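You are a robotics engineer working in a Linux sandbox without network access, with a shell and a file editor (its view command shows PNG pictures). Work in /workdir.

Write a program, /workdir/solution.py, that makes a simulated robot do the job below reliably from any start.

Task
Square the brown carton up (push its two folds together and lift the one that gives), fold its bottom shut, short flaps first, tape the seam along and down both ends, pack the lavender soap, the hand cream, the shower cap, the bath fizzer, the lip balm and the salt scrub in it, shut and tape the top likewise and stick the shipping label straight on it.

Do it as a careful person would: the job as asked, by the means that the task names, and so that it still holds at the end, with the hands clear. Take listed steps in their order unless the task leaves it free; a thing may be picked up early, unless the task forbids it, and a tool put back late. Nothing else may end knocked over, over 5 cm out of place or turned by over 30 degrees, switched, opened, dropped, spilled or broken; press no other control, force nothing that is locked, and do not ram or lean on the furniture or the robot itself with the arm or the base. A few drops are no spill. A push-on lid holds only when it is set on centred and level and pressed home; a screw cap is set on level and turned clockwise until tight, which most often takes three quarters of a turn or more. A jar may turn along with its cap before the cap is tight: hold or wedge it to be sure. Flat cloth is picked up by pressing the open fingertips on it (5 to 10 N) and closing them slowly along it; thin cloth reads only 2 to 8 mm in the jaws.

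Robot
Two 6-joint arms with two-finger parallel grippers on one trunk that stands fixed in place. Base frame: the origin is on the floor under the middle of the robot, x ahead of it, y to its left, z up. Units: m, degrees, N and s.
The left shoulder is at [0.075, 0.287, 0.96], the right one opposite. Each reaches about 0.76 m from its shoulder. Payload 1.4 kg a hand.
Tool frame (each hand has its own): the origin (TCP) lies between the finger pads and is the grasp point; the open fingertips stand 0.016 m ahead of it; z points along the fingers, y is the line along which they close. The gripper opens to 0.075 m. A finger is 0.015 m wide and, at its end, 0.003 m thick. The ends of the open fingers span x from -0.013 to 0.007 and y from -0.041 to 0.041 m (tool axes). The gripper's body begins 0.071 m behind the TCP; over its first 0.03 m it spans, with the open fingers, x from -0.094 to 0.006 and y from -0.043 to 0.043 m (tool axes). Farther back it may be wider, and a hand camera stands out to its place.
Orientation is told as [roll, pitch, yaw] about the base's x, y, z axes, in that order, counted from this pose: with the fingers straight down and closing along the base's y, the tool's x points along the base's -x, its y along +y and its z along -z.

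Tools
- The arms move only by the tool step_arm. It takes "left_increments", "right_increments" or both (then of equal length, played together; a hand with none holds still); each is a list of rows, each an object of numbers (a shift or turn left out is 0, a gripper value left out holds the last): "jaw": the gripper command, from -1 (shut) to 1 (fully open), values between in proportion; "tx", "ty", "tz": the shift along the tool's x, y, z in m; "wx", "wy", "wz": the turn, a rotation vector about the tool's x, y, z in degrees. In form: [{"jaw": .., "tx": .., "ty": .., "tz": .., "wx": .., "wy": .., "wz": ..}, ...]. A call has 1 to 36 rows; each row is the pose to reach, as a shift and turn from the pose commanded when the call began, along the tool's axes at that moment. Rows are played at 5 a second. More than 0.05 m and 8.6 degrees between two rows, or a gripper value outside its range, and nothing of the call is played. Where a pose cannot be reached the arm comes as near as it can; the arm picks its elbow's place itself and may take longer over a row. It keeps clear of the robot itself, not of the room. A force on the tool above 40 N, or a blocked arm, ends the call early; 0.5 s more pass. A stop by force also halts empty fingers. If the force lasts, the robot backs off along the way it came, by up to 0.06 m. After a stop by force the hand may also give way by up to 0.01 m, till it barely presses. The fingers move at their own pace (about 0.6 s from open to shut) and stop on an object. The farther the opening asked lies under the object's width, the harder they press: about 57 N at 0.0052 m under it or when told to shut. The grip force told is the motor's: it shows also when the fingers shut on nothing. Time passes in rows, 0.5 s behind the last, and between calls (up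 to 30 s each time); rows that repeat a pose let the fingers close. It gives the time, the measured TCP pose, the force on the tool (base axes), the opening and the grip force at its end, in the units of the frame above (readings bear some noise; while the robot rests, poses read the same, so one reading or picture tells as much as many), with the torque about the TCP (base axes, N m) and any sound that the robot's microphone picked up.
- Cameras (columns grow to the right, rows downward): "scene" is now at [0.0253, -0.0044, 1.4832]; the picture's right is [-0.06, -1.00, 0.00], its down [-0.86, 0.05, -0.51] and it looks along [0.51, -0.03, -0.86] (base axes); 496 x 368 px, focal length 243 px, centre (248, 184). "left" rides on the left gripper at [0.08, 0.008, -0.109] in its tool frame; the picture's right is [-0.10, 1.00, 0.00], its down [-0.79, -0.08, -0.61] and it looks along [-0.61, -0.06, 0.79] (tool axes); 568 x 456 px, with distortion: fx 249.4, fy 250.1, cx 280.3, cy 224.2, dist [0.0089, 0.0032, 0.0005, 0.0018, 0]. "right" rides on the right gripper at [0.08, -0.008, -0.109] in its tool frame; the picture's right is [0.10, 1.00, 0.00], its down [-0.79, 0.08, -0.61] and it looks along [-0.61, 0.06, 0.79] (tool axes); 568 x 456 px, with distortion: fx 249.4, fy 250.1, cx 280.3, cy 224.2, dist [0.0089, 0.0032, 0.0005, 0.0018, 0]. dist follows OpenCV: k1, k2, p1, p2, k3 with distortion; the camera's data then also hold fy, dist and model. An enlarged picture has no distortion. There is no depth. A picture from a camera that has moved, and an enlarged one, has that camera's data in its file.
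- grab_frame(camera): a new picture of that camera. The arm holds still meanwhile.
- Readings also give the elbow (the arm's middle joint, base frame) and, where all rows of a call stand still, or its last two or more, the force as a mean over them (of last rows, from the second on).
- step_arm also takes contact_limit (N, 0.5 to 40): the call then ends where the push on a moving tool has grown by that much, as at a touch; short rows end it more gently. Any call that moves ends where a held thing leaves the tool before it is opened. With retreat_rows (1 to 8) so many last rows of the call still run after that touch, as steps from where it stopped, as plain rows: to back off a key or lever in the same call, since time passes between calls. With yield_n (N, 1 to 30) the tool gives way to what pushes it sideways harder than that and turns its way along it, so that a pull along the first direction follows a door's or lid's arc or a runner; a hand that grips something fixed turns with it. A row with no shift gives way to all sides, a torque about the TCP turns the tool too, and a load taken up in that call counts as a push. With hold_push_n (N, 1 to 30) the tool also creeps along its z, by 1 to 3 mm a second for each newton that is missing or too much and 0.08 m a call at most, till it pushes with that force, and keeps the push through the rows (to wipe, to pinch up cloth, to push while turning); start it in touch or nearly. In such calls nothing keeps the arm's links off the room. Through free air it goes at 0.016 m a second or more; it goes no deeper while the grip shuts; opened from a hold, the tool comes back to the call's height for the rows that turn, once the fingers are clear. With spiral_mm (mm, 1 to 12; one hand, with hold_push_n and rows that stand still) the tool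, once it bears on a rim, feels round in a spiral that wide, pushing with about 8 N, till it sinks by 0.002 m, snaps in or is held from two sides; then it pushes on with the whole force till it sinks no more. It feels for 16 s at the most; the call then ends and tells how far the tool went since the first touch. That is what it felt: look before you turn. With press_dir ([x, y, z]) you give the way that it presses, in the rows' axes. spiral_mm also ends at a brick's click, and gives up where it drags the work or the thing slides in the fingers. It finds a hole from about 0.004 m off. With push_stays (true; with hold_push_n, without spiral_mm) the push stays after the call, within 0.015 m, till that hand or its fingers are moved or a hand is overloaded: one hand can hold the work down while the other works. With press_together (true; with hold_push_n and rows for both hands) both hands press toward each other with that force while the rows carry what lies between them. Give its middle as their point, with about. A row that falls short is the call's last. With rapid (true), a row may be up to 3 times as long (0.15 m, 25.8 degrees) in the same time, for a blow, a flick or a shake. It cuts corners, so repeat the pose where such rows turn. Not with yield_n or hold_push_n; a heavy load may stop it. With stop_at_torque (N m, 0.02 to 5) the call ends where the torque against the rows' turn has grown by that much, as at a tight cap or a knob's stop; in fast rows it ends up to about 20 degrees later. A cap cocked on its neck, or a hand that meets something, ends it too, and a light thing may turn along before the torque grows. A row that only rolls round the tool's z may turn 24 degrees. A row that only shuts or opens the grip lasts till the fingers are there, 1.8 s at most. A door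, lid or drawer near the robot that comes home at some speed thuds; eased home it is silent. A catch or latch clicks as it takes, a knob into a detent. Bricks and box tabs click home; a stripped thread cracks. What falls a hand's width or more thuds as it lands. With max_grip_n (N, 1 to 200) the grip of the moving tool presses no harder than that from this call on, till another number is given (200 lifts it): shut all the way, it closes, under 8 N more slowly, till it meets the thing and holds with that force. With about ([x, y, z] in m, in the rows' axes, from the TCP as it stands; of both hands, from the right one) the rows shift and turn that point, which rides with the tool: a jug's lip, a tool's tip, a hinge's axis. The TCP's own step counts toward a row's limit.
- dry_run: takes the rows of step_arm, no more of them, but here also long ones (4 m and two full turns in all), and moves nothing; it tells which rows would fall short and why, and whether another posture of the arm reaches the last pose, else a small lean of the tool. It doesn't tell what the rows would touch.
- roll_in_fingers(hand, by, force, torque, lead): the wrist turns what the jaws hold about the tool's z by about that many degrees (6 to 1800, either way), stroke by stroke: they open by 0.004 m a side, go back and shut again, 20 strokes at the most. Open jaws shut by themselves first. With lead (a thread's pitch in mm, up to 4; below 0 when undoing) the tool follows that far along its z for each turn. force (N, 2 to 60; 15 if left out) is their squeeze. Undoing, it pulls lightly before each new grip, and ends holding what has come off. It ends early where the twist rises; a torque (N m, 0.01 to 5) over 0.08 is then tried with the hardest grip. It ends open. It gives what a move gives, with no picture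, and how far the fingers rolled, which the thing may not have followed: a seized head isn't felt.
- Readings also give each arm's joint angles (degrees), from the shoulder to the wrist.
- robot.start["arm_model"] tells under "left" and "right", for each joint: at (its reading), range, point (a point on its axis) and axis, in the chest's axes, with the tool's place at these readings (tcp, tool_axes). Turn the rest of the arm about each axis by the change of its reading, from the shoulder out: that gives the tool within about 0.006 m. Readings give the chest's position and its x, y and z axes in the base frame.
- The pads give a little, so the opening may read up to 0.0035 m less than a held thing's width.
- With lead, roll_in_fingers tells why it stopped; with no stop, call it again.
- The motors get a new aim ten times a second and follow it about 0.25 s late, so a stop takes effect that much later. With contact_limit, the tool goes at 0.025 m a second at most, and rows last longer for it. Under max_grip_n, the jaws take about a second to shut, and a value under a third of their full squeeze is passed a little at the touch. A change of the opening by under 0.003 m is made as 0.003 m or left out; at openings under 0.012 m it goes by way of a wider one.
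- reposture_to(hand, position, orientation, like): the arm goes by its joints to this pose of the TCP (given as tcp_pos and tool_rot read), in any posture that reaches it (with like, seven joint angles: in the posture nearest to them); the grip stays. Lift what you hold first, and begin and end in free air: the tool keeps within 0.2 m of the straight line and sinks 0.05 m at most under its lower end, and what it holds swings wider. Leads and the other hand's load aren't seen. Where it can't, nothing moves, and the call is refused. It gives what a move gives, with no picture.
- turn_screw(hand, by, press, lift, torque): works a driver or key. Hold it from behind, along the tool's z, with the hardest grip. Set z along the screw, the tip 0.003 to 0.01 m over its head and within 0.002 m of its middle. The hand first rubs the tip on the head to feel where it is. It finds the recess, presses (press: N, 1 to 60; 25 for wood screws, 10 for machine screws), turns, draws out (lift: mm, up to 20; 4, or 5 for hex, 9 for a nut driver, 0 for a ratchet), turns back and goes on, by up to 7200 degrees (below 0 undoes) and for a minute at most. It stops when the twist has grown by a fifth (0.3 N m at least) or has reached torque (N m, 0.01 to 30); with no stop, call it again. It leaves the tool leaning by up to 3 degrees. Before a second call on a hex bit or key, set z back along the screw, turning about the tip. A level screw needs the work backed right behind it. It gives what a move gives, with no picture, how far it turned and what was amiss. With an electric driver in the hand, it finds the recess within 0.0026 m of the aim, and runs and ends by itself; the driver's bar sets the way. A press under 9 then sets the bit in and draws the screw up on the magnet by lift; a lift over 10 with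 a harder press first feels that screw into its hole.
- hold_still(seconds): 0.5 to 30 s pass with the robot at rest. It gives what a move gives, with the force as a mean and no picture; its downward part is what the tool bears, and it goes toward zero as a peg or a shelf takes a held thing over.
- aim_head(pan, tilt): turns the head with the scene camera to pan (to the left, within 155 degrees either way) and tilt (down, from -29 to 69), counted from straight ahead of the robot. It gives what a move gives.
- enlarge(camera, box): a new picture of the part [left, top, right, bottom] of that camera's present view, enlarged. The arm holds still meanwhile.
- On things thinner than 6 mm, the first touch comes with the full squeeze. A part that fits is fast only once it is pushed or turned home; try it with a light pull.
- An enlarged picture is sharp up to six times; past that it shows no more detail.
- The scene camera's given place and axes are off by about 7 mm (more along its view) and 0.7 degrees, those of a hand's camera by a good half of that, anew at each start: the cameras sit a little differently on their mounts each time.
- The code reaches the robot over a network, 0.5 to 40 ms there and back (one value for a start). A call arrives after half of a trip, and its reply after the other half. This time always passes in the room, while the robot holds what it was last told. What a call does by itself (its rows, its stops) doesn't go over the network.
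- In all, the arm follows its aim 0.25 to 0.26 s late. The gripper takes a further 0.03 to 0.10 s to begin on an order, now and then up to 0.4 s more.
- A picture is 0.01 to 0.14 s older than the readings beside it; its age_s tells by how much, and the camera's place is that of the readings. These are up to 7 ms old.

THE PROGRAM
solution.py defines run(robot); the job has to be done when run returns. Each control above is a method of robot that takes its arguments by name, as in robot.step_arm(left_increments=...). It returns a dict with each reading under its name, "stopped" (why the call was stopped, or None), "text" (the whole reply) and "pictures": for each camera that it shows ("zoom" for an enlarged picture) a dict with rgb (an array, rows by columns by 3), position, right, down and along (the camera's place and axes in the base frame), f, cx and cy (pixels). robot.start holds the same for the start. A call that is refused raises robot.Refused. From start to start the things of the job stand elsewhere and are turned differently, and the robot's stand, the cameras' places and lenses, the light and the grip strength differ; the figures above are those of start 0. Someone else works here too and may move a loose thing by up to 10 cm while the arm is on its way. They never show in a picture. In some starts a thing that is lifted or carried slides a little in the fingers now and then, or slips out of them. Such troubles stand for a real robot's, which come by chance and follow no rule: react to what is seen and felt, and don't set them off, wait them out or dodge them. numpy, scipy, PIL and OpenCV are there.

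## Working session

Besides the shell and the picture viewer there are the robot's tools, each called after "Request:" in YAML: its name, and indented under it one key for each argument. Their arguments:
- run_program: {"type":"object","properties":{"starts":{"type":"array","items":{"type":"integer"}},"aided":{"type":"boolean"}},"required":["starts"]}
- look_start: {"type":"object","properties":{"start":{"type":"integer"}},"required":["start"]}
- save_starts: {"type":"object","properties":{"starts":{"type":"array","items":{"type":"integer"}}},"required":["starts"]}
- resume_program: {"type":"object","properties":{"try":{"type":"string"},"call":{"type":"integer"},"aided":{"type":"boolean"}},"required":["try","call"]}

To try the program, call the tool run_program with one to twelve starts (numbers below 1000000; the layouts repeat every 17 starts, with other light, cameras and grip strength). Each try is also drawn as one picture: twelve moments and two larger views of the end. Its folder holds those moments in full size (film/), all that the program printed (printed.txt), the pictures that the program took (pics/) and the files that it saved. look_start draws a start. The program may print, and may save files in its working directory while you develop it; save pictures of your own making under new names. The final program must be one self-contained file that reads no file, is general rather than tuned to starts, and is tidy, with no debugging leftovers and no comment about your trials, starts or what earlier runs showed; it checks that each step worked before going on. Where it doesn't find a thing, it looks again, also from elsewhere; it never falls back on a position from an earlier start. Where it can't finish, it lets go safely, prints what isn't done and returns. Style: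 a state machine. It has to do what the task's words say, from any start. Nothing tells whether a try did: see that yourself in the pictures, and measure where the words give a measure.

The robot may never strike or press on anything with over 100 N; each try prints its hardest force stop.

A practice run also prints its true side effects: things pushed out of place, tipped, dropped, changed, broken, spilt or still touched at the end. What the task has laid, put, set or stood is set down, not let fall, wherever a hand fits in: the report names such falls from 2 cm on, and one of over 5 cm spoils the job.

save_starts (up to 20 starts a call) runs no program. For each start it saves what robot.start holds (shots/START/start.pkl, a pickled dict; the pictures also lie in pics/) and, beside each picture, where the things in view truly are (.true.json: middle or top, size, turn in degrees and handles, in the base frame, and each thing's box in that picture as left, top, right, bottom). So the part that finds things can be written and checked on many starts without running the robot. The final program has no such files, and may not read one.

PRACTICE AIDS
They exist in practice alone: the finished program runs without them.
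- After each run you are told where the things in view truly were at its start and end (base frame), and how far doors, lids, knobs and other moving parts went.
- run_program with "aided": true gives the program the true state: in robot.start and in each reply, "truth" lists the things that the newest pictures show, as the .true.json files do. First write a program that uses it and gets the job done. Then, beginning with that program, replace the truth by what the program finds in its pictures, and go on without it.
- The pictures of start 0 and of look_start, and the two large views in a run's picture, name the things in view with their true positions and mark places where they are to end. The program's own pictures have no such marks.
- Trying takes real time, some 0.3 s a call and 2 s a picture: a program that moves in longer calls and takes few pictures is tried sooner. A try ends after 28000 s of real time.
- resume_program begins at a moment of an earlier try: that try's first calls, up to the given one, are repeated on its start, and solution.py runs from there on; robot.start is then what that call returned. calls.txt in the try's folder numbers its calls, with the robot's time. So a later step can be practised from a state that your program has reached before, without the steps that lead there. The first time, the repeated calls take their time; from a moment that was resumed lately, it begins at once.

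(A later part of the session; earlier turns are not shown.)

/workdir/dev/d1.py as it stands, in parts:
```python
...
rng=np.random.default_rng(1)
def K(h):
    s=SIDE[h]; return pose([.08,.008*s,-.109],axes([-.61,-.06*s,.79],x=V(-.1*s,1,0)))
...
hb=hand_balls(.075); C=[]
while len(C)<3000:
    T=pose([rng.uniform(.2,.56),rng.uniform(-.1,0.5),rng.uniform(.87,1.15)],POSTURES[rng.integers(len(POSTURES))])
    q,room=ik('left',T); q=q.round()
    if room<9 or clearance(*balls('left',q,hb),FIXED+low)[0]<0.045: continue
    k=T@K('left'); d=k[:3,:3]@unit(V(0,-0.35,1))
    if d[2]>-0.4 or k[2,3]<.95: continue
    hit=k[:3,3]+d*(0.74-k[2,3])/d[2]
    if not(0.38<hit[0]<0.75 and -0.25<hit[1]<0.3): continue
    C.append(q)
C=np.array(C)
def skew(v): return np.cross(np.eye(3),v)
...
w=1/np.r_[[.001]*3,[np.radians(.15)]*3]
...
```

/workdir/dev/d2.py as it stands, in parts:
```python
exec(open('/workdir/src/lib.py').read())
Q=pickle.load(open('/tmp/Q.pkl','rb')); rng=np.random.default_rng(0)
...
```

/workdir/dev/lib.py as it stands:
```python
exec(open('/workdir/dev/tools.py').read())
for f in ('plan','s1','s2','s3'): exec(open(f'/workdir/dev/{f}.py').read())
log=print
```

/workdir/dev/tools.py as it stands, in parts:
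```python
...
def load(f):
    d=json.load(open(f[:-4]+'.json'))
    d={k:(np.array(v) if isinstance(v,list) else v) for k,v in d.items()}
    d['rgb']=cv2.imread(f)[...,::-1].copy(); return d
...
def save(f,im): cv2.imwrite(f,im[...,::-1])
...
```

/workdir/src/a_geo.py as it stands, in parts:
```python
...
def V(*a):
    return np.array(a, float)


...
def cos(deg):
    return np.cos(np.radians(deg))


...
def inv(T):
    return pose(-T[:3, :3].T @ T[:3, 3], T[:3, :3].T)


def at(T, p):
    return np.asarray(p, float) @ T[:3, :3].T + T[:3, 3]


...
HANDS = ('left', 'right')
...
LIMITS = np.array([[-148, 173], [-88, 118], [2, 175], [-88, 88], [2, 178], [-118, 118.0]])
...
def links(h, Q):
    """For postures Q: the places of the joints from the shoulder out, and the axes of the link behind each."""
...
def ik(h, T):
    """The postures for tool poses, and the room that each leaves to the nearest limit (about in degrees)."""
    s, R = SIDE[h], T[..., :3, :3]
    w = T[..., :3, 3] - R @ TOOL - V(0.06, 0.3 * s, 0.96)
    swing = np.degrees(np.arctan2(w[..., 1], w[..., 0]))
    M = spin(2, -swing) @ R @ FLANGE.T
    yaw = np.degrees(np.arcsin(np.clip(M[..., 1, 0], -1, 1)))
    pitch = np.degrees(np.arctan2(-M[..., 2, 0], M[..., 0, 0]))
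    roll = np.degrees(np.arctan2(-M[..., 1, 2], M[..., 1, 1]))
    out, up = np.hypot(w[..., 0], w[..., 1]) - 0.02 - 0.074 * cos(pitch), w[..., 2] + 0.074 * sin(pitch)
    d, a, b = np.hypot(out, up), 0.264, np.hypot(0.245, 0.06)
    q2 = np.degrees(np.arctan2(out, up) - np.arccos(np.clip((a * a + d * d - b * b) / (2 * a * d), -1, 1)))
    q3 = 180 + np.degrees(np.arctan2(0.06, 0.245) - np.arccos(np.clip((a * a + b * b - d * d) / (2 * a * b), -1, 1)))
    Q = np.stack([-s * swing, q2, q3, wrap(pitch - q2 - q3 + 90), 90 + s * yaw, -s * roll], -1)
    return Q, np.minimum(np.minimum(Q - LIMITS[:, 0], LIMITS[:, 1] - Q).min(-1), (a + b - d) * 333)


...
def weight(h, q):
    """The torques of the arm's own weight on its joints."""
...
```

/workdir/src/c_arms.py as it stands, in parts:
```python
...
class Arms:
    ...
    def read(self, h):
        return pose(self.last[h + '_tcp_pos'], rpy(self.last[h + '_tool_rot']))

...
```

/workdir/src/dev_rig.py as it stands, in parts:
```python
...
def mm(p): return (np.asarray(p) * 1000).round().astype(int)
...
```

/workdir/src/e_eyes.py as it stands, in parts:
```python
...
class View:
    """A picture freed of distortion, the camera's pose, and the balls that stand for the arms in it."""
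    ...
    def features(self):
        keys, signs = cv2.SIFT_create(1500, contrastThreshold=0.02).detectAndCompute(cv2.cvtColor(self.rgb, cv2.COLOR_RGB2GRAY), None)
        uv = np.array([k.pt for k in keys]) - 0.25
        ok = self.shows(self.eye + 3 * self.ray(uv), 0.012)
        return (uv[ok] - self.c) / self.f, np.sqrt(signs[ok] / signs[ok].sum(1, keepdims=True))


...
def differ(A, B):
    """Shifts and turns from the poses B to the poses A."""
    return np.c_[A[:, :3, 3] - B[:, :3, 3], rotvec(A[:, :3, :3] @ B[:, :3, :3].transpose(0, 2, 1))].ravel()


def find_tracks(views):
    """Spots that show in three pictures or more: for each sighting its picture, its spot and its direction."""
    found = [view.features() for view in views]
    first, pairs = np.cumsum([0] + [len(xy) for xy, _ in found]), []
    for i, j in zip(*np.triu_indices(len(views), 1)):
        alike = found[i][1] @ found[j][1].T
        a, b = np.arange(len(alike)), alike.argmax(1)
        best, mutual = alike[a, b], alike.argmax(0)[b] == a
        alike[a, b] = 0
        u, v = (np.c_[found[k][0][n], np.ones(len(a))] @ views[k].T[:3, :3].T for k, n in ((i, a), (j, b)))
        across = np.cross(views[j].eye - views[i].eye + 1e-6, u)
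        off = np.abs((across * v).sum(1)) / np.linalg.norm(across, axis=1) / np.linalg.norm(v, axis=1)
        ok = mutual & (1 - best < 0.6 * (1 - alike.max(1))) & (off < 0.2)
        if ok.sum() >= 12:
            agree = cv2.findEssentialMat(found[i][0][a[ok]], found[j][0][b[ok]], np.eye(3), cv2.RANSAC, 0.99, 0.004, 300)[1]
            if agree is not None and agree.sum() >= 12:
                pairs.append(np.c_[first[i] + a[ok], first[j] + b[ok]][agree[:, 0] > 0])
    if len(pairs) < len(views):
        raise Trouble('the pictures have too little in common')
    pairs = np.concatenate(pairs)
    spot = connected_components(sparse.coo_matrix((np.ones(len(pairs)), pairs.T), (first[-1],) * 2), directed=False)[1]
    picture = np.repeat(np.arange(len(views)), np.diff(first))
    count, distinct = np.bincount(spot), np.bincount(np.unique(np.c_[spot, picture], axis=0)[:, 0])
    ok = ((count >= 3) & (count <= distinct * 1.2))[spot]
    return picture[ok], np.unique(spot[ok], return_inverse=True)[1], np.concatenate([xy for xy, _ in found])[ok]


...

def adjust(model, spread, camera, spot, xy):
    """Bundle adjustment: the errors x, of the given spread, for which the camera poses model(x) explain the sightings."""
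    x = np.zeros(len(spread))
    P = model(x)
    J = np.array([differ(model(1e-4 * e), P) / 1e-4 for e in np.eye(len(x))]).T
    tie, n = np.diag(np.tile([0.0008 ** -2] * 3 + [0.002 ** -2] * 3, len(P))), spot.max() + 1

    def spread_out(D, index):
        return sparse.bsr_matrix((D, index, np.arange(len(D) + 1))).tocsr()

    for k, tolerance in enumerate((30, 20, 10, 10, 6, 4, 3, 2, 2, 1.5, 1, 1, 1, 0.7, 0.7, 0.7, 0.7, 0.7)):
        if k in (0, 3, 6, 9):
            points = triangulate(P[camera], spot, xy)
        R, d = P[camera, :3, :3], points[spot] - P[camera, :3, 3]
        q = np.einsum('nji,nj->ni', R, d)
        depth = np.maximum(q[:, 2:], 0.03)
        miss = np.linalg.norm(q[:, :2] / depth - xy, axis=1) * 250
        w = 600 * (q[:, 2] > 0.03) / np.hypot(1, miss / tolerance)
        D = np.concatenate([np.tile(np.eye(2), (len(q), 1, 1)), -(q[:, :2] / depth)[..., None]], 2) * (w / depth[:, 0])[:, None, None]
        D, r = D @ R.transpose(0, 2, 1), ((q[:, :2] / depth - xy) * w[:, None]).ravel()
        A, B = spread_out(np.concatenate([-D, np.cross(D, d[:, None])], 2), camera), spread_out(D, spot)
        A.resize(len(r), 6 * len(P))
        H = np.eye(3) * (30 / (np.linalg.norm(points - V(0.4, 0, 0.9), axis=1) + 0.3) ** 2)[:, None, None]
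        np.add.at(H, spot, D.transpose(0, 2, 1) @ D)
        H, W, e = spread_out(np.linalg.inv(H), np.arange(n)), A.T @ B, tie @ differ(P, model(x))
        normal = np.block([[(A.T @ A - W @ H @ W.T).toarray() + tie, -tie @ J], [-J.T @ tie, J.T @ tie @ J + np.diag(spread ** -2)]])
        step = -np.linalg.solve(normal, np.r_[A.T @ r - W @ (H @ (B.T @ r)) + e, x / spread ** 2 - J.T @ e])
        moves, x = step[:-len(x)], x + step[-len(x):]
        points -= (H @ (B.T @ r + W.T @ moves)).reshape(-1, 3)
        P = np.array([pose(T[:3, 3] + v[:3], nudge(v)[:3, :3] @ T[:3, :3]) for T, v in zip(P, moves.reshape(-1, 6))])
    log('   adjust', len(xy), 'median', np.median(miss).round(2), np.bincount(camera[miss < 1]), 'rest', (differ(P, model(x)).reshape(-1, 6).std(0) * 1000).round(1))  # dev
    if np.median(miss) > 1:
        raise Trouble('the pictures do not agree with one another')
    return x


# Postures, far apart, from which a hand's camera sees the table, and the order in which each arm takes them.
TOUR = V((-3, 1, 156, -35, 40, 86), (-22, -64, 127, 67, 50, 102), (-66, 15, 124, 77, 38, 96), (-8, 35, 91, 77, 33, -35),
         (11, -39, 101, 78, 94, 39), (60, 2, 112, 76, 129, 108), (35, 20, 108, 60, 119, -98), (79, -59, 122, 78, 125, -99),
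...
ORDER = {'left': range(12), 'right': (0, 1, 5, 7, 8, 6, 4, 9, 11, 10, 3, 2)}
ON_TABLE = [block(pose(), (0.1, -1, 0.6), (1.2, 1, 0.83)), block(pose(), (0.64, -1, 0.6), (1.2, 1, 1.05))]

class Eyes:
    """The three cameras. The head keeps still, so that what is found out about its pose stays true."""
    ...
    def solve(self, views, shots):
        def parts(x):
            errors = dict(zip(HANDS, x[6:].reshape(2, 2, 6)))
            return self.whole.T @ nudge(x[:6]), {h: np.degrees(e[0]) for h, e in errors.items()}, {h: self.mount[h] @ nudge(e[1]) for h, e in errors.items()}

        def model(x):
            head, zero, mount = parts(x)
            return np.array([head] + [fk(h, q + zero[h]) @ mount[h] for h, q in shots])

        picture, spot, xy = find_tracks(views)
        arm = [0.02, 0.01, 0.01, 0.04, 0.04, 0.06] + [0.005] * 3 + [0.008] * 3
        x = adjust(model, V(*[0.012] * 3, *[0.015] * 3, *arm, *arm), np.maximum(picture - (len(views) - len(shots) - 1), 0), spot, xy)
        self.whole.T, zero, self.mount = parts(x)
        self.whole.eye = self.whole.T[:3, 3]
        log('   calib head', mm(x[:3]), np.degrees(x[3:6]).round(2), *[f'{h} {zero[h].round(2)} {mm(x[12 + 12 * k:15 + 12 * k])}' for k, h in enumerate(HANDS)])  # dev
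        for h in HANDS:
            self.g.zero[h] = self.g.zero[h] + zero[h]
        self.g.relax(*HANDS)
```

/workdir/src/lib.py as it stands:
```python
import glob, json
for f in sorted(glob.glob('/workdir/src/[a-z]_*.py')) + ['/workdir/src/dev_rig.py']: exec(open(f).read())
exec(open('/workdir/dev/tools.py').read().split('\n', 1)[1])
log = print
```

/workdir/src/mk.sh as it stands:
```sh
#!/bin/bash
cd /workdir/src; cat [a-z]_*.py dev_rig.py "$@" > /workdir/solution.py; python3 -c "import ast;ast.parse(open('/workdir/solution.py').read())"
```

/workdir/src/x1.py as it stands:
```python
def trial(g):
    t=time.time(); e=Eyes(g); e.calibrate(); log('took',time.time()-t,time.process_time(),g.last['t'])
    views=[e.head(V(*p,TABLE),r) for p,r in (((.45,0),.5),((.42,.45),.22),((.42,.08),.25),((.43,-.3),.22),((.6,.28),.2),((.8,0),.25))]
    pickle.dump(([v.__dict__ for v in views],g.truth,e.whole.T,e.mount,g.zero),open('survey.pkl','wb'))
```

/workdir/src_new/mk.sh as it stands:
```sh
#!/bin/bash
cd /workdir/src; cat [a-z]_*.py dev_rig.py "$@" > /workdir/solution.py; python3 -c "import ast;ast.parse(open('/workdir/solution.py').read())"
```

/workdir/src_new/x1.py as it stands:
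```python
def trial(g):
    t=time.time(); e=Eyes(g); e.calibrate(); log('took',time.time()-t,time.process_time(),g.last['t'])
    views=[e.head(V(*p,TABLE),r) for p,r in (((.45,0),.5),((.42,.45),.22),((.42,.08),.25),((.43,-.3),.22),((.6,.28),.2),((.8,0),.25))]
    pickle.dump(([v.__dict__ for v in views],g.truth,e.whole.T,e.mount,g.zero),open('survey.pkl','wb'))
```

```bash
cd /workdir; for r in runs/070*; do echo $r; cat $r/log.txt; tail -5 $r/printed.txt; done
```

```text
runs/070_start0
   adjust 1773 median 0.29 [205  63 152 150 118   6  39   1  23 107  53  85   4   0 160  30 113  59  16  36   0  12  38  42  10] rest [0.6 0.7 0.5 2.5 3.9 3.7]
   calib head [ 5 -7 24] [-1.4   1.16  0.76] left [ 1.1  -0.49  0.88 -1.58 -0.02  0.1 ] [ 1  2 -2] right [-1.37 -0.09  0.68  0.82 -2.09  5.67] [ 0 -2  1]
took 98.18788838386536 4.862916102 63.8
runs/070_start11
   adjust 2465 median 0.3 [225 114 150 203 182  29 117  36  50 149  87 119  13   0 173  35 102  57  57  95   0  14  38  26  18] rest [0.4 0.5 0.5 2.6 2.8 2.5]
   calib head [ 5 -4 13] [-1.12  0.86  0.14] left [-0.07  0.57 -0.68  2.37 -0.05 -1.64] [ 0 -1  2] right [-0.04 -0.05  0.17  1.2  -0.22 -0.4 ] [-1 -4 -3]
took 98.20351958274841 5.27542819 64.6
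runs/070_start3
   adjust 2085 median 0.28 [216  68 167 205 122  17  38  18  37 159  42  98   0   0 178  33 148  71  10  40   3  13  43  81   6] rest [0.6 0.5 0.8 3.4 3.3 2.5]
   calib head [ 0 -6  1] [-0.62  0.38  1.39] left [ 1.38  0.08  0.09 -1.03  1.65  1.95] [ 4 -2  0] right [-1.24  0.49 -0.01  1.8  -0.74  0.73] [2 1 7]
took 101.96162915229797 5.087863845 65.0
runs/070_start4
   adjust 1873 median 0.31 [254  78 108 157 116  28  70  28   9 103  50  93   0   0 154  28  78  54  10  53   0  18   3  47   3] rest [ 1.9  2.7  1.4  7.3 10.9 11.8]
   calib head [  0 -11  10] [-0.1   1.11  1.95] left [ 1.47 -0.27 -0.38 -2.55 -2.4  -1.87] [-1  0  3] right [-2.72  1.39 -0.38  3.58  1.13 -2.66] [  0 -11  10]
took 95.23207831382751 4.874508988 64.8
```

```bash
cd /workdir; cat >> src/lib.py <<'E'
def as_view(d):
    v = View.__new__(View); v.__dict__.update(d); v.fields = {}; return v
def cal(run):
    views, shots, mount = pickle.load(open(f'/workdir/runs/{run}/cal.pkl', 'rb')); return [as_view(v) for v in views], shots, mount
def sheet(ims, cols, scale=1, f='/workdir/pics/m.png'):
    H, W = max(i.shape[0] for i in ims), max(i.shape[1] for i in ims); out = np.zeros((H * -(-len(ims) // cols), W * cols, 3), np.uint8)
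    for k, i in enumerate(ims): out[k // cols * H:, k % cols * W:][:i.shape[0], :i.shape[1]] = i
    save(f, cv2.resize(out, None, fx=scale, fy=scale, interpolation=cv2.INTER_AREA))
E
cat > /tmp/a.py <<'E'
exec(open('/workdir/src/lib.py').read())
views,shots,mount=cal('070_start4')
pic,spot,xy=find_tracks(views); ims=[]
for k,v in enumerate(views):
    im=v.rgb.copy()
    for p in xy[pic==k]*v.f+v.c: cv2.circle(im,tuple(p.astype(int)),4,(255,0,0),1)
    cv2.putText(im,'%d: %d/%d'%(k-3,(pic==k).sum(),len(v.features()[0])),(5,30),0,1.1,(0,255,0),3); ims.append(im)
sheet(ims[4:],6,.42)
E
python3 /tmp/a.py
```

```text
(no output)
```

View /workdir/pics/m.png

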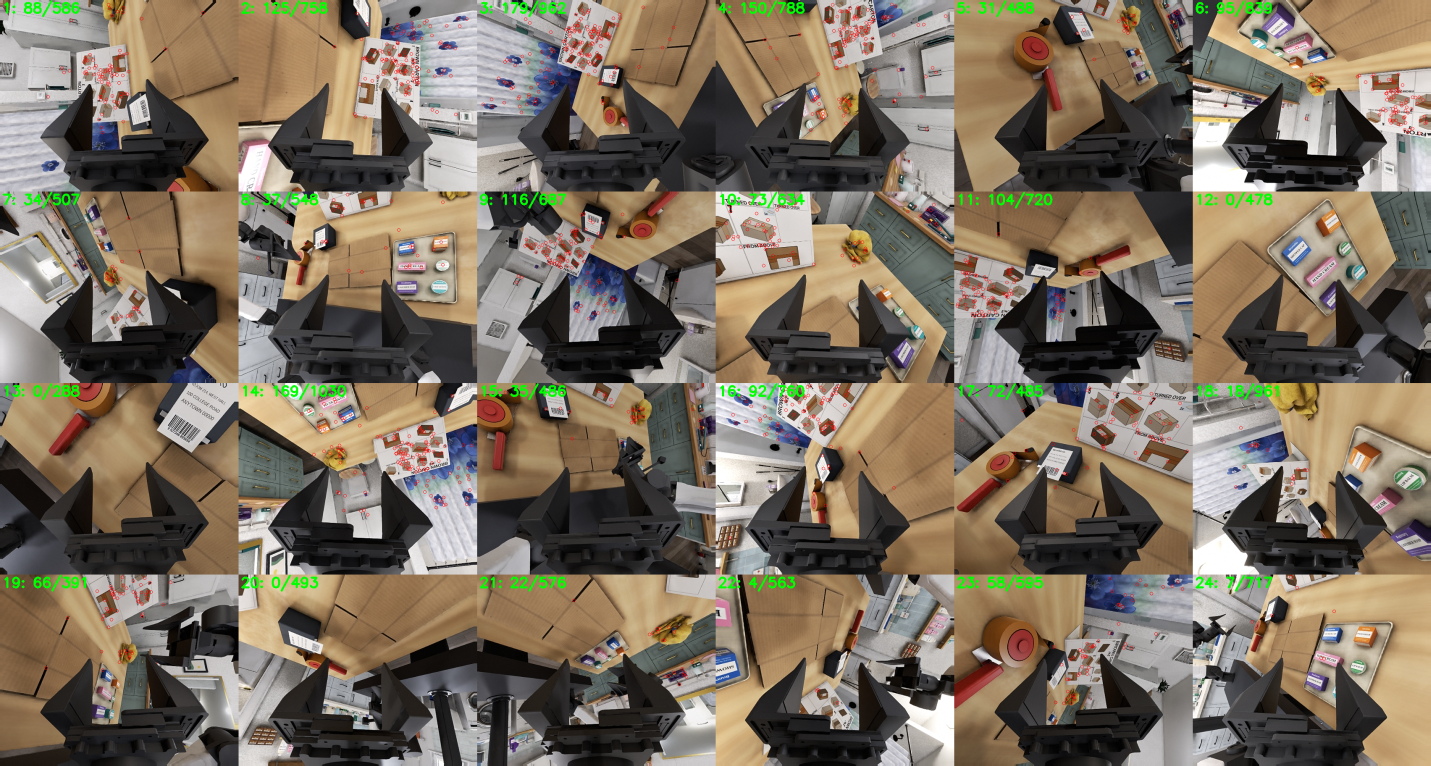

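```bash
cd /workdir/src; python3 - <<'E'
s=open('e_eyes.py').read()
a=s.index("def find_tracks"); b=s.index("    if len(pairs) < len(views)")
s=s[:a]+'''def find_tracks(found, P, slack):
    """Spots that show in three pictures or more: for each sighting its picture, its spot and its direction.

    The camera poses P may be off by the slack (radians)."""
    rays = [np.c_[xy, np.ones(len(xy))] @ T[:3, :3].T for (xy, _), T in zip(found, P)]
    rays = [(u / np.linalg.norm(u, axis=1, keepdims=True)).astype(np.float32) for u in rays]
    first, pairs = np.cumsum([0] + [len(u) for u in rays]), []
    for i, j in zip(*np.triu_indices(len(P), 1)):
        base = (P[j, :3, 3] - P[i, :3, 3]).astype(np.float32)
        if base.any():
            across = np.cross(base, rays[i])
            off = np.abs(across / np.linalg.norm(across, axis=1, keepdims=True) @ rays[j].T)
            possible = (off < slack) & (rays[j] @ base < (rays[i] @ base)[:, None] + slack * np.linalg.norm(base))
        else:
            possible = rays[i] @ rays[j].T > np.cos(0.004)
        alike = found[i][1] @ found[j][1].T * possible
        a, b = np.arange(len(alike)), alike.argmax(1)
        best, mutual = alike[a, b], alike.argmax(0)[b] == a
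        alike[a, b] = 0
        ok = np.flatnonzero(mutual & (1 - best < 0.55 * (1 - np.maximum(alike.max(1), 0.84))))
        if slack > 0.05:
            agree = cv2.findEssentialMat(found[i][0][ok], found[j][0][b[ok]], np.eye(3), cv2.RANSAC, 0.99, 0.004, 300)[1] if len(ok) >= 12 else None
            ok = ok[agree[:, 0] > 0] if agree is not None and agree.sum() >= 12 else ok[:0]
        if len(ok) >= 4:
            pairs.append(np.c_[first[i] + ok, first[j] + b[ok]])
'''+s[b:].replace("len(pairs) < len(views)","len(pairs) < len(P)").replace("np.arange(len(views)), np.diff","np.arange(len(P)), np.diff")
s=s.replace('''def adjust(model, spread, camera, spot, xy):''','''def adjust(model, x, spread, tolerances, camera, spot, xy):''')
s=s.replace('''    x = np.zeros(len(spread))
    P = model(x)
    J = np.array([differ(model(1e-4 * e), P) / 1e-4 for e in np.eye(len(x))]).T
    tie, n = np.diag(np.tile([0.0008 ** -2] * 3 + [0.002 ** -2] * 3, len(P))), spot.max() + 1
''','''    P, play = model(x), V(*[0.0008] * 3, *[0.0025] * 3)
    J = np.array([differ(model(x + 1e-4 * e), P) / 1e-4 for e in np.eye(len(x))]).T
''')
s=s.replace("enumerate((30, 20, 10, 10, 6, 4, 3, 2, 2, 1.5, 1, 1, 1, 0.7, 0.7, 0.7, 0.7, 0.7))","enumerate(tolerances)")
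s=s.replace('''        H, W, e = spread_out(np.linalg.inv(H), np.arange(n)), A.T @ B, tie @ differ(P, model(x))
''','''        loose = differ(P, model(x)).reshape(-1, 6)
        tie = np.diag((play ** -2 / (1 + ((loose / play) ** 2).sum(1, keepdims=True) / 25)).ravel())
        H, W, e = spread_out(np.linalg.inv(H), np.arange(len(H))), A.T @ B, tie @ loose.ravel()
''')
s=s.replace("w = 600 * (q[:, 2] > 0.03) / np.hypot(1, miss / tolerance)","w = 400 / tolerance * (q[:, 2] > 0.03) / np.hypot(1, miss / tolerance)")
s=s.replace("(differ(P, model(x)).reshape(-1, 6).std(0) * 1000).round(1))","(differ(P, model(x)).reshape(-1, 6).std(0) * 1000).round(1), mm(np.abs(loose[:, 3:]).max(1)))")
s=s.replace("if np.median(miss) > 1:","if np.mean(miss < 1) < 0.5:")
a=s.index("        picture, spot, xy = find_tracks"); b=s.index("        self.whole.T, zero")
s=s[:a]+'''        found, x = [view.features() for view in views], np.zeros(30)
        camera = np.maximum(np.arange(len(views)) - (len(views) - len(shots) - 1), 0)
        arm = [0.02, 0.01, 0.01, 0.04, 0.04, 0.06] + [0.005] * 3 + [0.008] * 3
        for slack, tolerances in ((0.2, np.geomspace(20, 1, 12)), (0.016, np.geomspace(2, 0.6, 12))):
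            picture, spot, xy = find_tracks(found, model(x)[camera], slack)
            x = adjust(model, x, V(*[0.012] * 3, *[0.015] * 3, *arm, *arm), tolerances, camera[picture], spot, xy)
'''+s[b:]
open('e_eyes.py','w').write(s)
E
cat >> lib.py <<'E'
class FakeG:
    def __init__(self): self.zero = {h: np.zeros(6) for h in HANDS}
    def relax(self, *a): pass
def recal(run):
    views, shots, mount = cal(run); e = Eyes.__new__(Eyes); e.g = FakeG(); e.mount = mount; e.whole = as_view(views[0].__dict__); e.solve(views, shots); return e
E
cat > /tmp/a.py <<'E'
exec(open('/workdir/src/lib.py').read())
for s in (11,0,3,4):
    t=time.time(); e=recal(f'070_start{s}'); print(time.time()-t)
E
python3 /tmp/a.py
```

```text
   adjust 2439 median 0.35 [189 119 144 187 180  26 113  39  44 137  80 114  11   0 173  37  98  56  59  86   6  10  37  19  19] rest [0.3 0.4 0.4 2.6 2.9 2.6] [1 6 5 8 5 3 1 2 6 3 4 1 0 0 4 7 3 2 2 3 0 2 3 3 3]
   adjust 3689 median 0.45 [264 120 162 220 192  41 116  57  71 150 101 129  33   6 207  60 111  66  69  89  15  30  41  44  39] rest [0.6 0.5 0.6 3.2 3.5 2.8] [ 0  6  4 10  7  4  1  2  8  6  4  2  1  1  4  9  3  3  2  3  2  3  3  3  1]
   calib head [ 6 -2 10] [-0.95  0.72  0.06] left [-0.18  0.42 -0.74  2.63 -0.07 -1.63] [0 0 0] right [-0.01 -0.09 -0.06  1.47 -0.23 -0.39] [-1 -4 -4]
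5.34473729133606
   adjust 1704 median 0.34 [190  57 149 151 123   4  36   4  25  92  53  79   0   0 162  25 101  57  16  33   0   9  36  40   8] rest [0.5 0.5 0.4 2.9 4.1 4. ] [ 1  4  5 18 11  2  3  2  3  5  4  2  0  0  6  9  3  4  3  2  0  4  2  3  1]
   adjust 2663 median 0.43 [258  72 165 158 141  17  39  24  53 111  56  98  15   5 186  36 123  53  33  47   8  16  45  47  30] rest [0.8 0.6 0.7 3.5 4.8 4.1] [ 1  3  3 18 14  3  3  3  5  8  3  4  1  2  8 12  5  4  3  1  4  7  2  3  2]
   calib head [ 6 -6 21] [-1.28  1.01  0.63] left [ 0.83 -0.58  0.79 -1.24 -0.    0.12] [ 1  3 -4] right [-1.14 -0.08  0.5   1.01 -2.01  5.77] [ 0 -2  1]
4.4788384437561035
   adjust 2005 median 0.32 [203  63 171 204 115  16  31  11  33 150  37 103   4   0 173  38 133  77  12  23   2  10  47  81   6] rest [0.4 0.4 0.6 4.3 3.9 2.3] [ 1  3  5  7  3  4  1  2  7  7  3  2  0  0  3 17  3  4  1  2  2  4  2  3  1]
   adjust 3137 median 0.44 [237  72 188 230 131  28  42  29  52 170  40 113  14   8 200  34 151  87  26  39  23  19  62  94  33] rest [0.6 0.6 0.7 4.4 4.  2.4] [ 1  2  5  7  3  5  1  3  9  7  3  2  1  2  4 18  3  5  1  1  3  3  3  2  1]
   calib head [-1 -5  0] [-0.57  0.41  1.27] left [ 1.34 -0.13  0.26 -0.89  1.55  2.  ] [ 3 -1  0] right [-1.21  0.47 -0.1   1.96 -0.72  0.73] [2 1 7]
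4.793226480484009
   adjust 1934 median 0.35 [249  81 124 161 133  24  63  26  32 102  55  99   0   0 148  28  88  48  18  53   0  16   8  46   5] rest [ 3.   2.8  1.3 11.2 15.9 16.4] [ 1  2  3 41 66  2  2  2 52  8 31  4  1  0  5 26  4  4  2  3  0  1  3  2  1]
   adjust 2293 median 0.5 [270  72 109  60  39  24  73  31   6  85  29 109  14   4 143   3  86  49  33  46  12  27  16  54  27] rest [ 2.   2.8  1.7  6.3 12.2 11.6] [ 2  2  3 41 56  3  2  2  8  9 33  3  2  3  5  9  6  3  1  4  6  3  3  3  3]
   calib head [-2 -4  0] [0.33 1.77 2.6 ] left [ 2.38 -0.41 -0.75 -2.22 -2.42 -1.55] [-1  1  2] right [-2.91  0.37 -0.47  5.43  1.35 -1.92] [ 0 -6  3]
3.8520779609680176
```

```bash
cd /workdir; cat > /tmp/a.py <<'E'
exec(open('/workdir/src/lib.py').read())
import inspect
src=open('/workdir/src/e_eyes.py').read().replace("    return x\n","    global PP; PP=P,model(x)\n    return x\n"); exec(src)
for s in (4,0):
    log=lambda *a:None
    e=recal(f'070_start{s}'); views,shots,mount=cal(f'070_start{s}')
    for k,(h,q) in enumerate(shots):
        A,B=(P[k+1]@inv(e.mount[h]) for P in PP)
        print(k+1,h[0],q.round(),(ik(h,A)[0]-ik(h,B)[0]).round(1),mm(A[:3,3]-B[:3,3]),weight(h,q).round(1))
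E
python3 /tmp/a.py
```

```text
1 l [ -4.  -0. 157. -33.  40.  85.] [-0.1 -0.1 -0.1  0.3 -0.  -0. ] [0 0 0] [ 0.   4.   4.1  1.   0.3 -0.1]
2 r [ -3.   1. 156. -35.  40.  86.] [-0.2  0.4 -0.3  0.2 -0.2 -0.5] [ 1 -1 -1] [ 0.   4.2  4.   1.   0.3 -0.1]
3 l [-18. -64. 128.  64.  55. 107.] [ 6.2 -0.3 -0.  -2.1  3.2  2.5] [-3 -9  4] [ 0.  -2.   4.9  1.   0.2 -0.1]
4 r [-21. -65. 128.  68.  50. 102.] [-18.6   3.1  -3.    9.2 -11.4 -18.2] [  0 -10  10] [ 0.  -2.2  4.8  1.   0.3 -0.1]
5 l [-66.  15. 124.  77.  38.  96.] [ 0.  -0.1 -0.   0.2  0.1 -0.3] [ 0 -1  1] [ 0.   5.5  3.5 -0.7  0.4  0.1]
6 r [ 60.   2. 112.  76. 128. 108.] [ 0.1  0.2 -0.1  0.2  0.   0.3] [0 0 0] [ 0.   5.1  4.8 -0.2 -0.3 -0. ]
7 l [ -8.  35.  91.  78.  34. -35.] [ 0.   0.2 -0.1  0.1 -0.  -0. ] [0 0 0] [ 0.   8.6  4.1 -0.6  0.4 -0.1]
8 r [ 79. -59. 122.  79. 126. -97.] [ 0.1  0.1 -0.1 -0.5  0.   0. ] [0 2 1] [ 0.  -2.   4.7  0.8 -0.3  0.1]
9 l [ 11. -39. 101.  78.  94.  39.] [ 0.2  0.1 -0.6 -0.1  0.1  0.1] [1 0 3] [ 0.  -0.3  4.6  0.9  0.  -0. ]
10 r [ 53.  41.  87.  49. 159. -99.] [-1.8  0.3  1.3 -1.4  1.   0.3] [  5 -15  -4] [ 0.   9.8  4.7  0.1 -0.6 -0. ]
11 l [ 60.   2. 111.  76. 129. 107.] [-0.1  0.1 -0.   0.2 -0.1  0. ] [0 1 0] [ 0.   5.1  4.8 -0.2 -0.3 -0. ]
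12 r [ 35.  20. 108.  59. 119. -99.] [-0.   0.2 -0.3  0.1 -0.   0.2] [1 1 0] [ 0.   7.2  4.4 -0.2 -0.4 -0. ]
13 l [ 35.  20. 108.  60. 119. -98.] [ 0.1 -0.2  0.3  0.  -0.  -0.1] [-1  0  0] [ 0.   7.1  4.5 -0.2 -0.4 -0. ]
14 r [ 12. -39. 100.  78.  95.  39.] [ 1.3 -0.5  0.4  0.3  0.7  0.8] [-3  2 -1] [ 0.  -0.2  4.7  0.9  0.  -0. ]
15 l [  79.  -59.  122.   78.  124. -100.] [-2.1 -0.1  0.4 -1.1 -0.8 -1.7] [3 0 0] [ 0.  -1.9  4.7  0.8 -0.3  0.1]
16 r [ 69.  -3. 151. -28. 136. -79.] [-0.2  0.2  0.4 -0.2 -0.2  0.1] [ 0 -2 -3] [ 0.   4.3  4.7  1.1 -0.2  0.1]
17 l [  53.   42.   87.   45.  159. -100.] [ 0.  -0.1  0.2  0.4  0.2  0.4] [-1  1  0] [ 0.   9.9  4.7  0.1 -0.6 -0. ]
18 r [ -34.   -5.  147.  -11.   50. -105.] [ 0.2 -0.1 -0.  -0.1  0.1  0.1] [1 1 1] [0.  4.4 5.1 1.1 0.2 0.1]
19 l [ 69.  -2. 151. -30. 136. -80.] [ 0.  -0.3  0.1  0.1 -0.1  0.1] [0 0 1] [ 0.   4.3  4.6  1.  -0.2  0.1]
20 r [ 23.  35.  58.  78.  61. -95.] [ 0.1 -0.2  0.4 -0.   0.3 -0.1] [-1 -1 -1] [0.  9.6 5.2 0.2 0.2 0. ]
21 l [ 23.  35.  57.  79.  62. -95.] [ 0.  -0.   0.3 -0.3 -0.1  0.3] [ 0  0 -1] [0.  9.7 5.2 0.2 0.2 0. ]
22 r [ -8.  35.  91.  77.  33. -35.] [ 0.   0.1 -0.4  0.   0.1  0.2] [1 0 0] [ 0.   8.6  4.1 -0.6  0.4 -0.1]
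23 l [ -34.   -6.  146.   -9.   50. -104.] [-0.  -0.1 -0.2  0.2 -0.2  0. ] [1 0 1] [0.  4.3 5.1 1.  0.2 0.1]
24 r [-66.  15. 124.  77.  38.  95.] [-0.  -0.1 -0.  -0.1 -0.   0.2] [0 0 0] [ 0.   5.5  3.5 -0.7  0.4  0.1]
1 l [ -3.   1. 156. -34.  41.  86.] [-0.1 -0.2 -0.1  0.5  0.  -0.1] [0 0 0] [ 0.   4.2  4.1  1.   0.3 -0.1]
2 r [ -3.   2. 156. -35.  40.  86.] [-0.1  0.1 -0.   0.2 -0.  -0.2] [ 0  0 -1] [ 0.   4.2  4.   1.   0.3 -0.1]
3 l [-18. -64. 127.  65.  54. 106.] [ 1.1  0.1  0.1 -0.7 -0.   0.2] [ 0 -3  1] [ 0.  -2.1  4.9  1.   0.3 -0.1]
4 r [-22. -63. 127.  66.  51. 102.] [-0.  -0.7  0.4 -0.7 -0.5  0.3] [-1  1  1] [ 0.  -2.1  4.9  1.   0.3 -0.1]
5 l [-66.  14. 124.  77.  38.  96.] [-0.  -0.1  0.   0.1  0.2 -0. ] [-1  0  0] [ 0.   5.4  3.5 -0.7  0.4  0.1]
6 r [ 60.   2. 112.  76. 129. 108.] [-0.   0.1  0.   0.1  0.1  0.3] [0 0 0] [ 0.   5.1  4.8 -0.2 -0.3 -0. ]
7 l [ -8.  35.  91.  77.  33. -35.] [-0.1  0.   0.2 -0.1  0.1  0.1] [ 0  1 -1] [ 0.   8.6  4.2 -0.6  0.4 -0.1]
8 r [  78.  -59.  122.   78.  124. -100.] [ 0.2 -0.1 -0.1 -0.   0.2  0.1] [0 0 1] [ 0.  -2.   4.7  0.8 -0.3  0.1]
9 l [ 12. -39. 101.  78.  94.  39.] [-0.3 -0.1 -0.1 -0.3 -0.2 -0.2] [1 1 1] [ 0.  -0.2  4.7  0.9  0.  -0. ]
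10 r [  53.   42.   87.   46.  159. -100.] [ 0.  -0.3  1.  -0.8  0.1 -0.4] [-1 -1 -1] [ 0.   9.9  4.7  0.1 -0.6 -0. ]
11 l [ 60.   2. 112.  76. 129. 107.] [-0.3 -0.2  0.  -0.1 -0.2 -0.3] [0 1 0] [ 0.   5.1  4.8 -0.2 -0.3 -0. ]
12 r [ 35.  20. 108.  60. 119. -98.] [-0.   0.2 -0.1 -0.1  0.1  0.1] [ 1  0 -1] [ 0.   7.1  4.5 -0.2 -0.4 -0. ]
13 l [ 35.  20. 108.  60. 119. -98.] [ 0.1 -0.1  0.1  0.1 -0.1 -0. ] [-1  0  0] [ 0.   7.1  4.5 -0.2 -0.4 -0. ]
14 r [ 11. -39. 101.  78.  94.  39.] [ 0.1 -0.3 -0.  -0.2  0.  -0. ] [0 0 1] [ 0.  -0.2  4.7  0.9  0.  -0. ]
15 l [  78.  -59.  122.   77.  124. -100.] [-2.2 -0.4  0.2 -1.7 -1.1 -2.1] [ 2 -1  3] [ 0.  -1.9  4.7  0.8 -0.3  0.1]
16 r [ 69.  -3. 150. -28. 136. -79.] [-0.2  0.1  0.3 -0.5 -0.1 -0.5] [ 1 -1 -1] [ 0.   4.3  4.7  1.  -0.2  0.1]
17 l [ 53.  42.  87.  47. 160. -99.] [ 0.  -0.3  0.7 -0.  -0.   0.1] [-2  2 -1] [ 0.   9.9  4.7  0.1 -0.6 -0. ]
18 r [ -34.   -6.  146.   -9.   49. -105.] [-0.  -0.1 -0.2  0.5 -0.2  0. ] [0 1 1] [0.  4.4 5.2 1.1 0.2 0.1]
19 l [ 69.  -3. 151. -28. 136. -79.] [-0.2 -0.3 -0.   0.3 -0.1 -0. ] [1 1 1] [ 0.   4.3  4.7  1.  -0.2  0.1]
20 r [ 23.  36.  56.  80.  61. -95.] [-0.  -0.2  0.5 -0.1  0.2 -0.1] [-1 -1 -1] [0.  9.7 5.2 0.2 0.2 0. ]
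21 l [ 23.  35.  58.  79.  61. -94.] [-0.1  0.3 -0.1  0.4 -0.  -0.2] [-1  1 -2] [0.  9.6 5.2 0.2 0.2 0. ]
22 r [ -8.  35.  91.  77.  34. -35.] [-0.1  0.1 -0.3  0.2 -0.1 -0. ] [ 1 -1  0] [ 0.   8.6  4.1 -0.6  0.4 -0.1]
23 l [ -34.   -6.  146.   -9.   49. -105.] [ 0.1  0.  -0.   0.   0.1 -0.2] [0 0 0] [0.  4.3 5.1 1.  0.2 0.1]
24 r [-66.  15. 124.  77.  38.  96.] [ 0.3 -0.1  0.  -0.  -0.3  0.2] [1 1 1] [ 0.   5.5  3.5 -0.7  0.4  0.1]
```

```bash
cd /workdir; python3 - <<'E'
s=open('src/a_geo.py').read()
s=s.replace("    return Q, np.minimum(np.minimum(Q - LIMITS[:, 0], LIMITS[:, 1] - Q).min(-1), (a + b - d) * 333)",
"    stretch, axis = a + b - d, np.hypot(w[..., 0], w[..., 1]) - 0.06\n    return Q, np.minimum(np.minimum(Q - LIMITS[:, 0], LIMITS[:, 1] - Q).min(-1), 333 * np.minimum(stretch, axis))")
open('src/a_geo.py','w').write(s)
s=open('dev/d1.py').read()
a=s.index("    k=T@K('left'); d="); b=s.index("    C.append(q)")
s=s[:a]+'''    k=T@K('left')
    if k[2,3]<.95 or np.hypot(*(links('left',q)[0][3]-V(.06,.3,0))[:2])<.15: continue
    d=at(inv(k),[[.76,0,.87],[.45,0,.74]]); uv=d[:,:2]/np.maximum(d[:,2:],.01)*250+(284,228)
    if not(90<uv[0,0]<478 and 50<uv[0,1]<200) or np.linalg.norm(d[0])<.27 or k[0,3]>.52: continue
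    if not(0<uv[1,0]<568 and 0<uv[1,1]<380): continue
'''+s[b:]
s=s.replace("len(C)<3000","len(C)<1500").replace("rng.uniform(-.1,0.5),rng.uniform(.87,1.15)","rng.uniform(-.1,0.6),rng.uniform(.87,1.2)")
open('dev/d1.py','w').write(s)
E
time python3 dev/d1.py && python3 dev/d2.py
```

```text
10 1.071757685286283 random 1.5877478896155486 [0.524  0.7357 0.5162 0.7193 0.8665 1.5715 1.1782]
12 0.9848724927751856 random 1.980084076038776 [0.4712 0.6169 0.4793 0.6125 0.7627 1.3386 0.9523]
14 0.9235628510590806 random 1.4653332462983915 [0.4305 0.6114 0.4332 0.5785 0.682  1.2861 0.8622]
[[ 44.   8.  61.  73.  76.  19.]
 [ 10.   7. 155. -52.  82. -89.]
 [-91.  -1. 128.  76.  22.  89.]
 [ 54.  40.  79.  59. 160. -97.]
 [ 24.  -7. 165. -48.  94.  96.]
 [-44.  15. 133.  71.  26.  21.]
 [ -8.  20.  94.  69.  30. -70.]
 [ 50.  -4.  80.  74. 117. 102.]
 [-52.  15.  82.  41.  27. -86.]
 [ 28.  46.  53.  64.  99. 102.]
 [ -8.   3. 143.  12.  22.  97.]
 [ 53. -35. 111.  41. 132. -48.]]
[[0.2914 0.0013 1.1569]
 [0.472  0.2481 0.9231]
 [0.227  0.5121 1.0368]
 [0.4581 0.0434 1.0063]
 [0.3805 0.1222 0.9386]
 [0.2791 0.2942 0.9617]
 [0.4073 0.2243 0.9713]
 [0.3157 0.053  1.1361]
 [0.4459 0.5857 1.1025]
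 [0.5305 0.0311 0.9327]
 [0.3426 0.1675 0.9673]
 [0.3097 0.1939 1.1877]]
37.04508616581416
[np.float64(0.227), np.float64(0.206), np.float64(0.266), np.float64(0.208), np.float64(0.066), np.float64(0.269), np.float64(0.22), np.float64(0.21), np.float64(0.208), np.float64(0.1), np.float64(0.27), np.float64(0.272), np.float64(0.482)]
[[50, -4, 80, 74, 117, 102], [28, 46, 53, 64, 99, 102], [24, -7, 165, -48, 94, 96], [53, -35, 111, 41, 132, -48], [10, 7, 155, -52, 82, -89], [-52, 15, 82, 41, 27, -86], [-8, 20, 94, 69, 30, -70], [54, 40, 79, 59, 160, -97], [44, 8, 61, 73, 76, 19], [-8, 3, 143, 12, 22, 97], [-91, -1, 128, 76, 22, 89], [-44, 15, 133, 71, 26, 21]]
[9, 11, 10, 1, 2, 0, 8, 5, 4, 3, 7, 6]
real	0m21.003s
user	0m20.754s
sys	0m0.258s
```

```bash
cd /workdir; python3 - <<'E'
s=open('src/e_eyes.py').read()
a=s.index("TOUR = V("); b=s.index("ON_TABLE =")
s=s[:a]+'''TOUR = V((50, -4, 80, 74, 117, 102), (28, 46, 53, 64, 99, 102), (24, -7, 165, -48, 94, 96), (53, -35, 111, 41, 132, -48),
         (10, 7, 155, -52, 82, -89), (-52, 15, 82, 41, 27, -86), (-8, 20, 94, 69, 30, -70), (54, 40, 79, 59, 160, -97),
         (44, 8, 61, 73, 76, 19), (-8, 3, 143, 12, 22, 97), (-91, -1, 128, 76, 22, 89), (-44, 15, 133, 71, 26, 21))
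ORDER = {'left': range(12), 'right': (9, 11, 10, 1, 2, 0, 8, 5, 4, 3, 7, 6)}
'''+s[b:]
open('src/e_eyes.py','w').write(s)
E
cd src; ./mk.sh x1.py; cat > /tmp/a.py <<'E'
exec(open('/workdir/src/lib.py').read())
T=pickle.load(open('/workdir/runs/070_start11/survey.pkl','rb'))[1]
for k,t in T.items(): print(k,{a:b for a,b in t.items() if a in('size','yaw','centre','tilt')})
E
python3 /tmp/a.py
```

```text
lavender soap {'centre': [0.336, -0.424, 0.758], 'size': [0.075, 0.048, 0.028], 'yaw': -1.0, 'tilt': 0}
brown carton inside {'size': [0.208, 0.138], 'yaw': -79.0}
hand cream {'centre': [0.356, -0.34, 0.759], 'size': [0.1, 0.032, 0.03], 'yaw': -7.0, 'tilt': 0}
shower cap {'centre': [0.342, -0.254, 0.757], 'size': [0.06, 0.045, 0.026], 'yaw': -1.0, 'tilt': 0}
bath fizzer {'centre': [0.457, -0.262, 0.762], 'size': [0.042, 0.042, 0.036], 'yaw': -7.0, 'tilt': 0}
lip balm {'centre': [0.459, -0.347, 0.754], 'size': [0.04, 0.04, 0.02], 'yaw': -4.0, 'tilt': 0}
salt scrub {'centre': [0.441, -0.428, 0.762], 'size': [0.048, 0.048, 0.036], 'yaw': -4.0, 'tilt': 0}
shipping label {'centre': [0.589, 0.221, 0.815], 'size': [0.076, 0.114, 0.0], 'yaw': -99.0, 'tilt': 0}
brown carton front bottom flap {'centre': [0.339, 0.132, 0.742]}
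brown carton back bottom flap {'centre': [0.367, -0.015, 0.751]}
brown carton left bottom flap {'centre': [0.336, 0.167, 0.748]}
brown carton right bottom flap {'centre': [0.377, -0.049, 0.744]}
gift tray {'centre': [0.391, -0.342, 0.745], 'size': [0.22, 0.27, 0.011], 'yaw': -4.0, 'tilt': 0}
brown carton back wall {'centre': [0.454, 0.001, 0.751]}
brown carton left wall {'centre': [0.419, 0.183, 0.748]}
brown carton right wall {'centre': [0.461, -0.034, 0.744]}
brown carton {'centre': [0.426, 0.148, 0.742], 'size': [0.22, 0.101, 0.004], 'yaw': -79.0, 'tilt': 0}
brown carton left top flap {'centre': [0.503, 0.199, 0.748]}
brown carton front top flap {'centre': [0.513, 0.165, 0.742]}
red tape gun {'centre': [0.441, 0.409, 0.769], 'size': [0.307, 0.125, 0.058], 'yaw': 1.0, 'tilt': 0}
label feeder {'centre': [0.615, 0.217, 0.777], 'size': [0.12, 0.118, 0.075], 'yaw': -99.0, 'tilt': 0}
brown carton back top flap {'centre': [0.541, 0.018, 0.751]}
brown carton right top flap {'centre': [0.544, -0.017, 0.744]}
```

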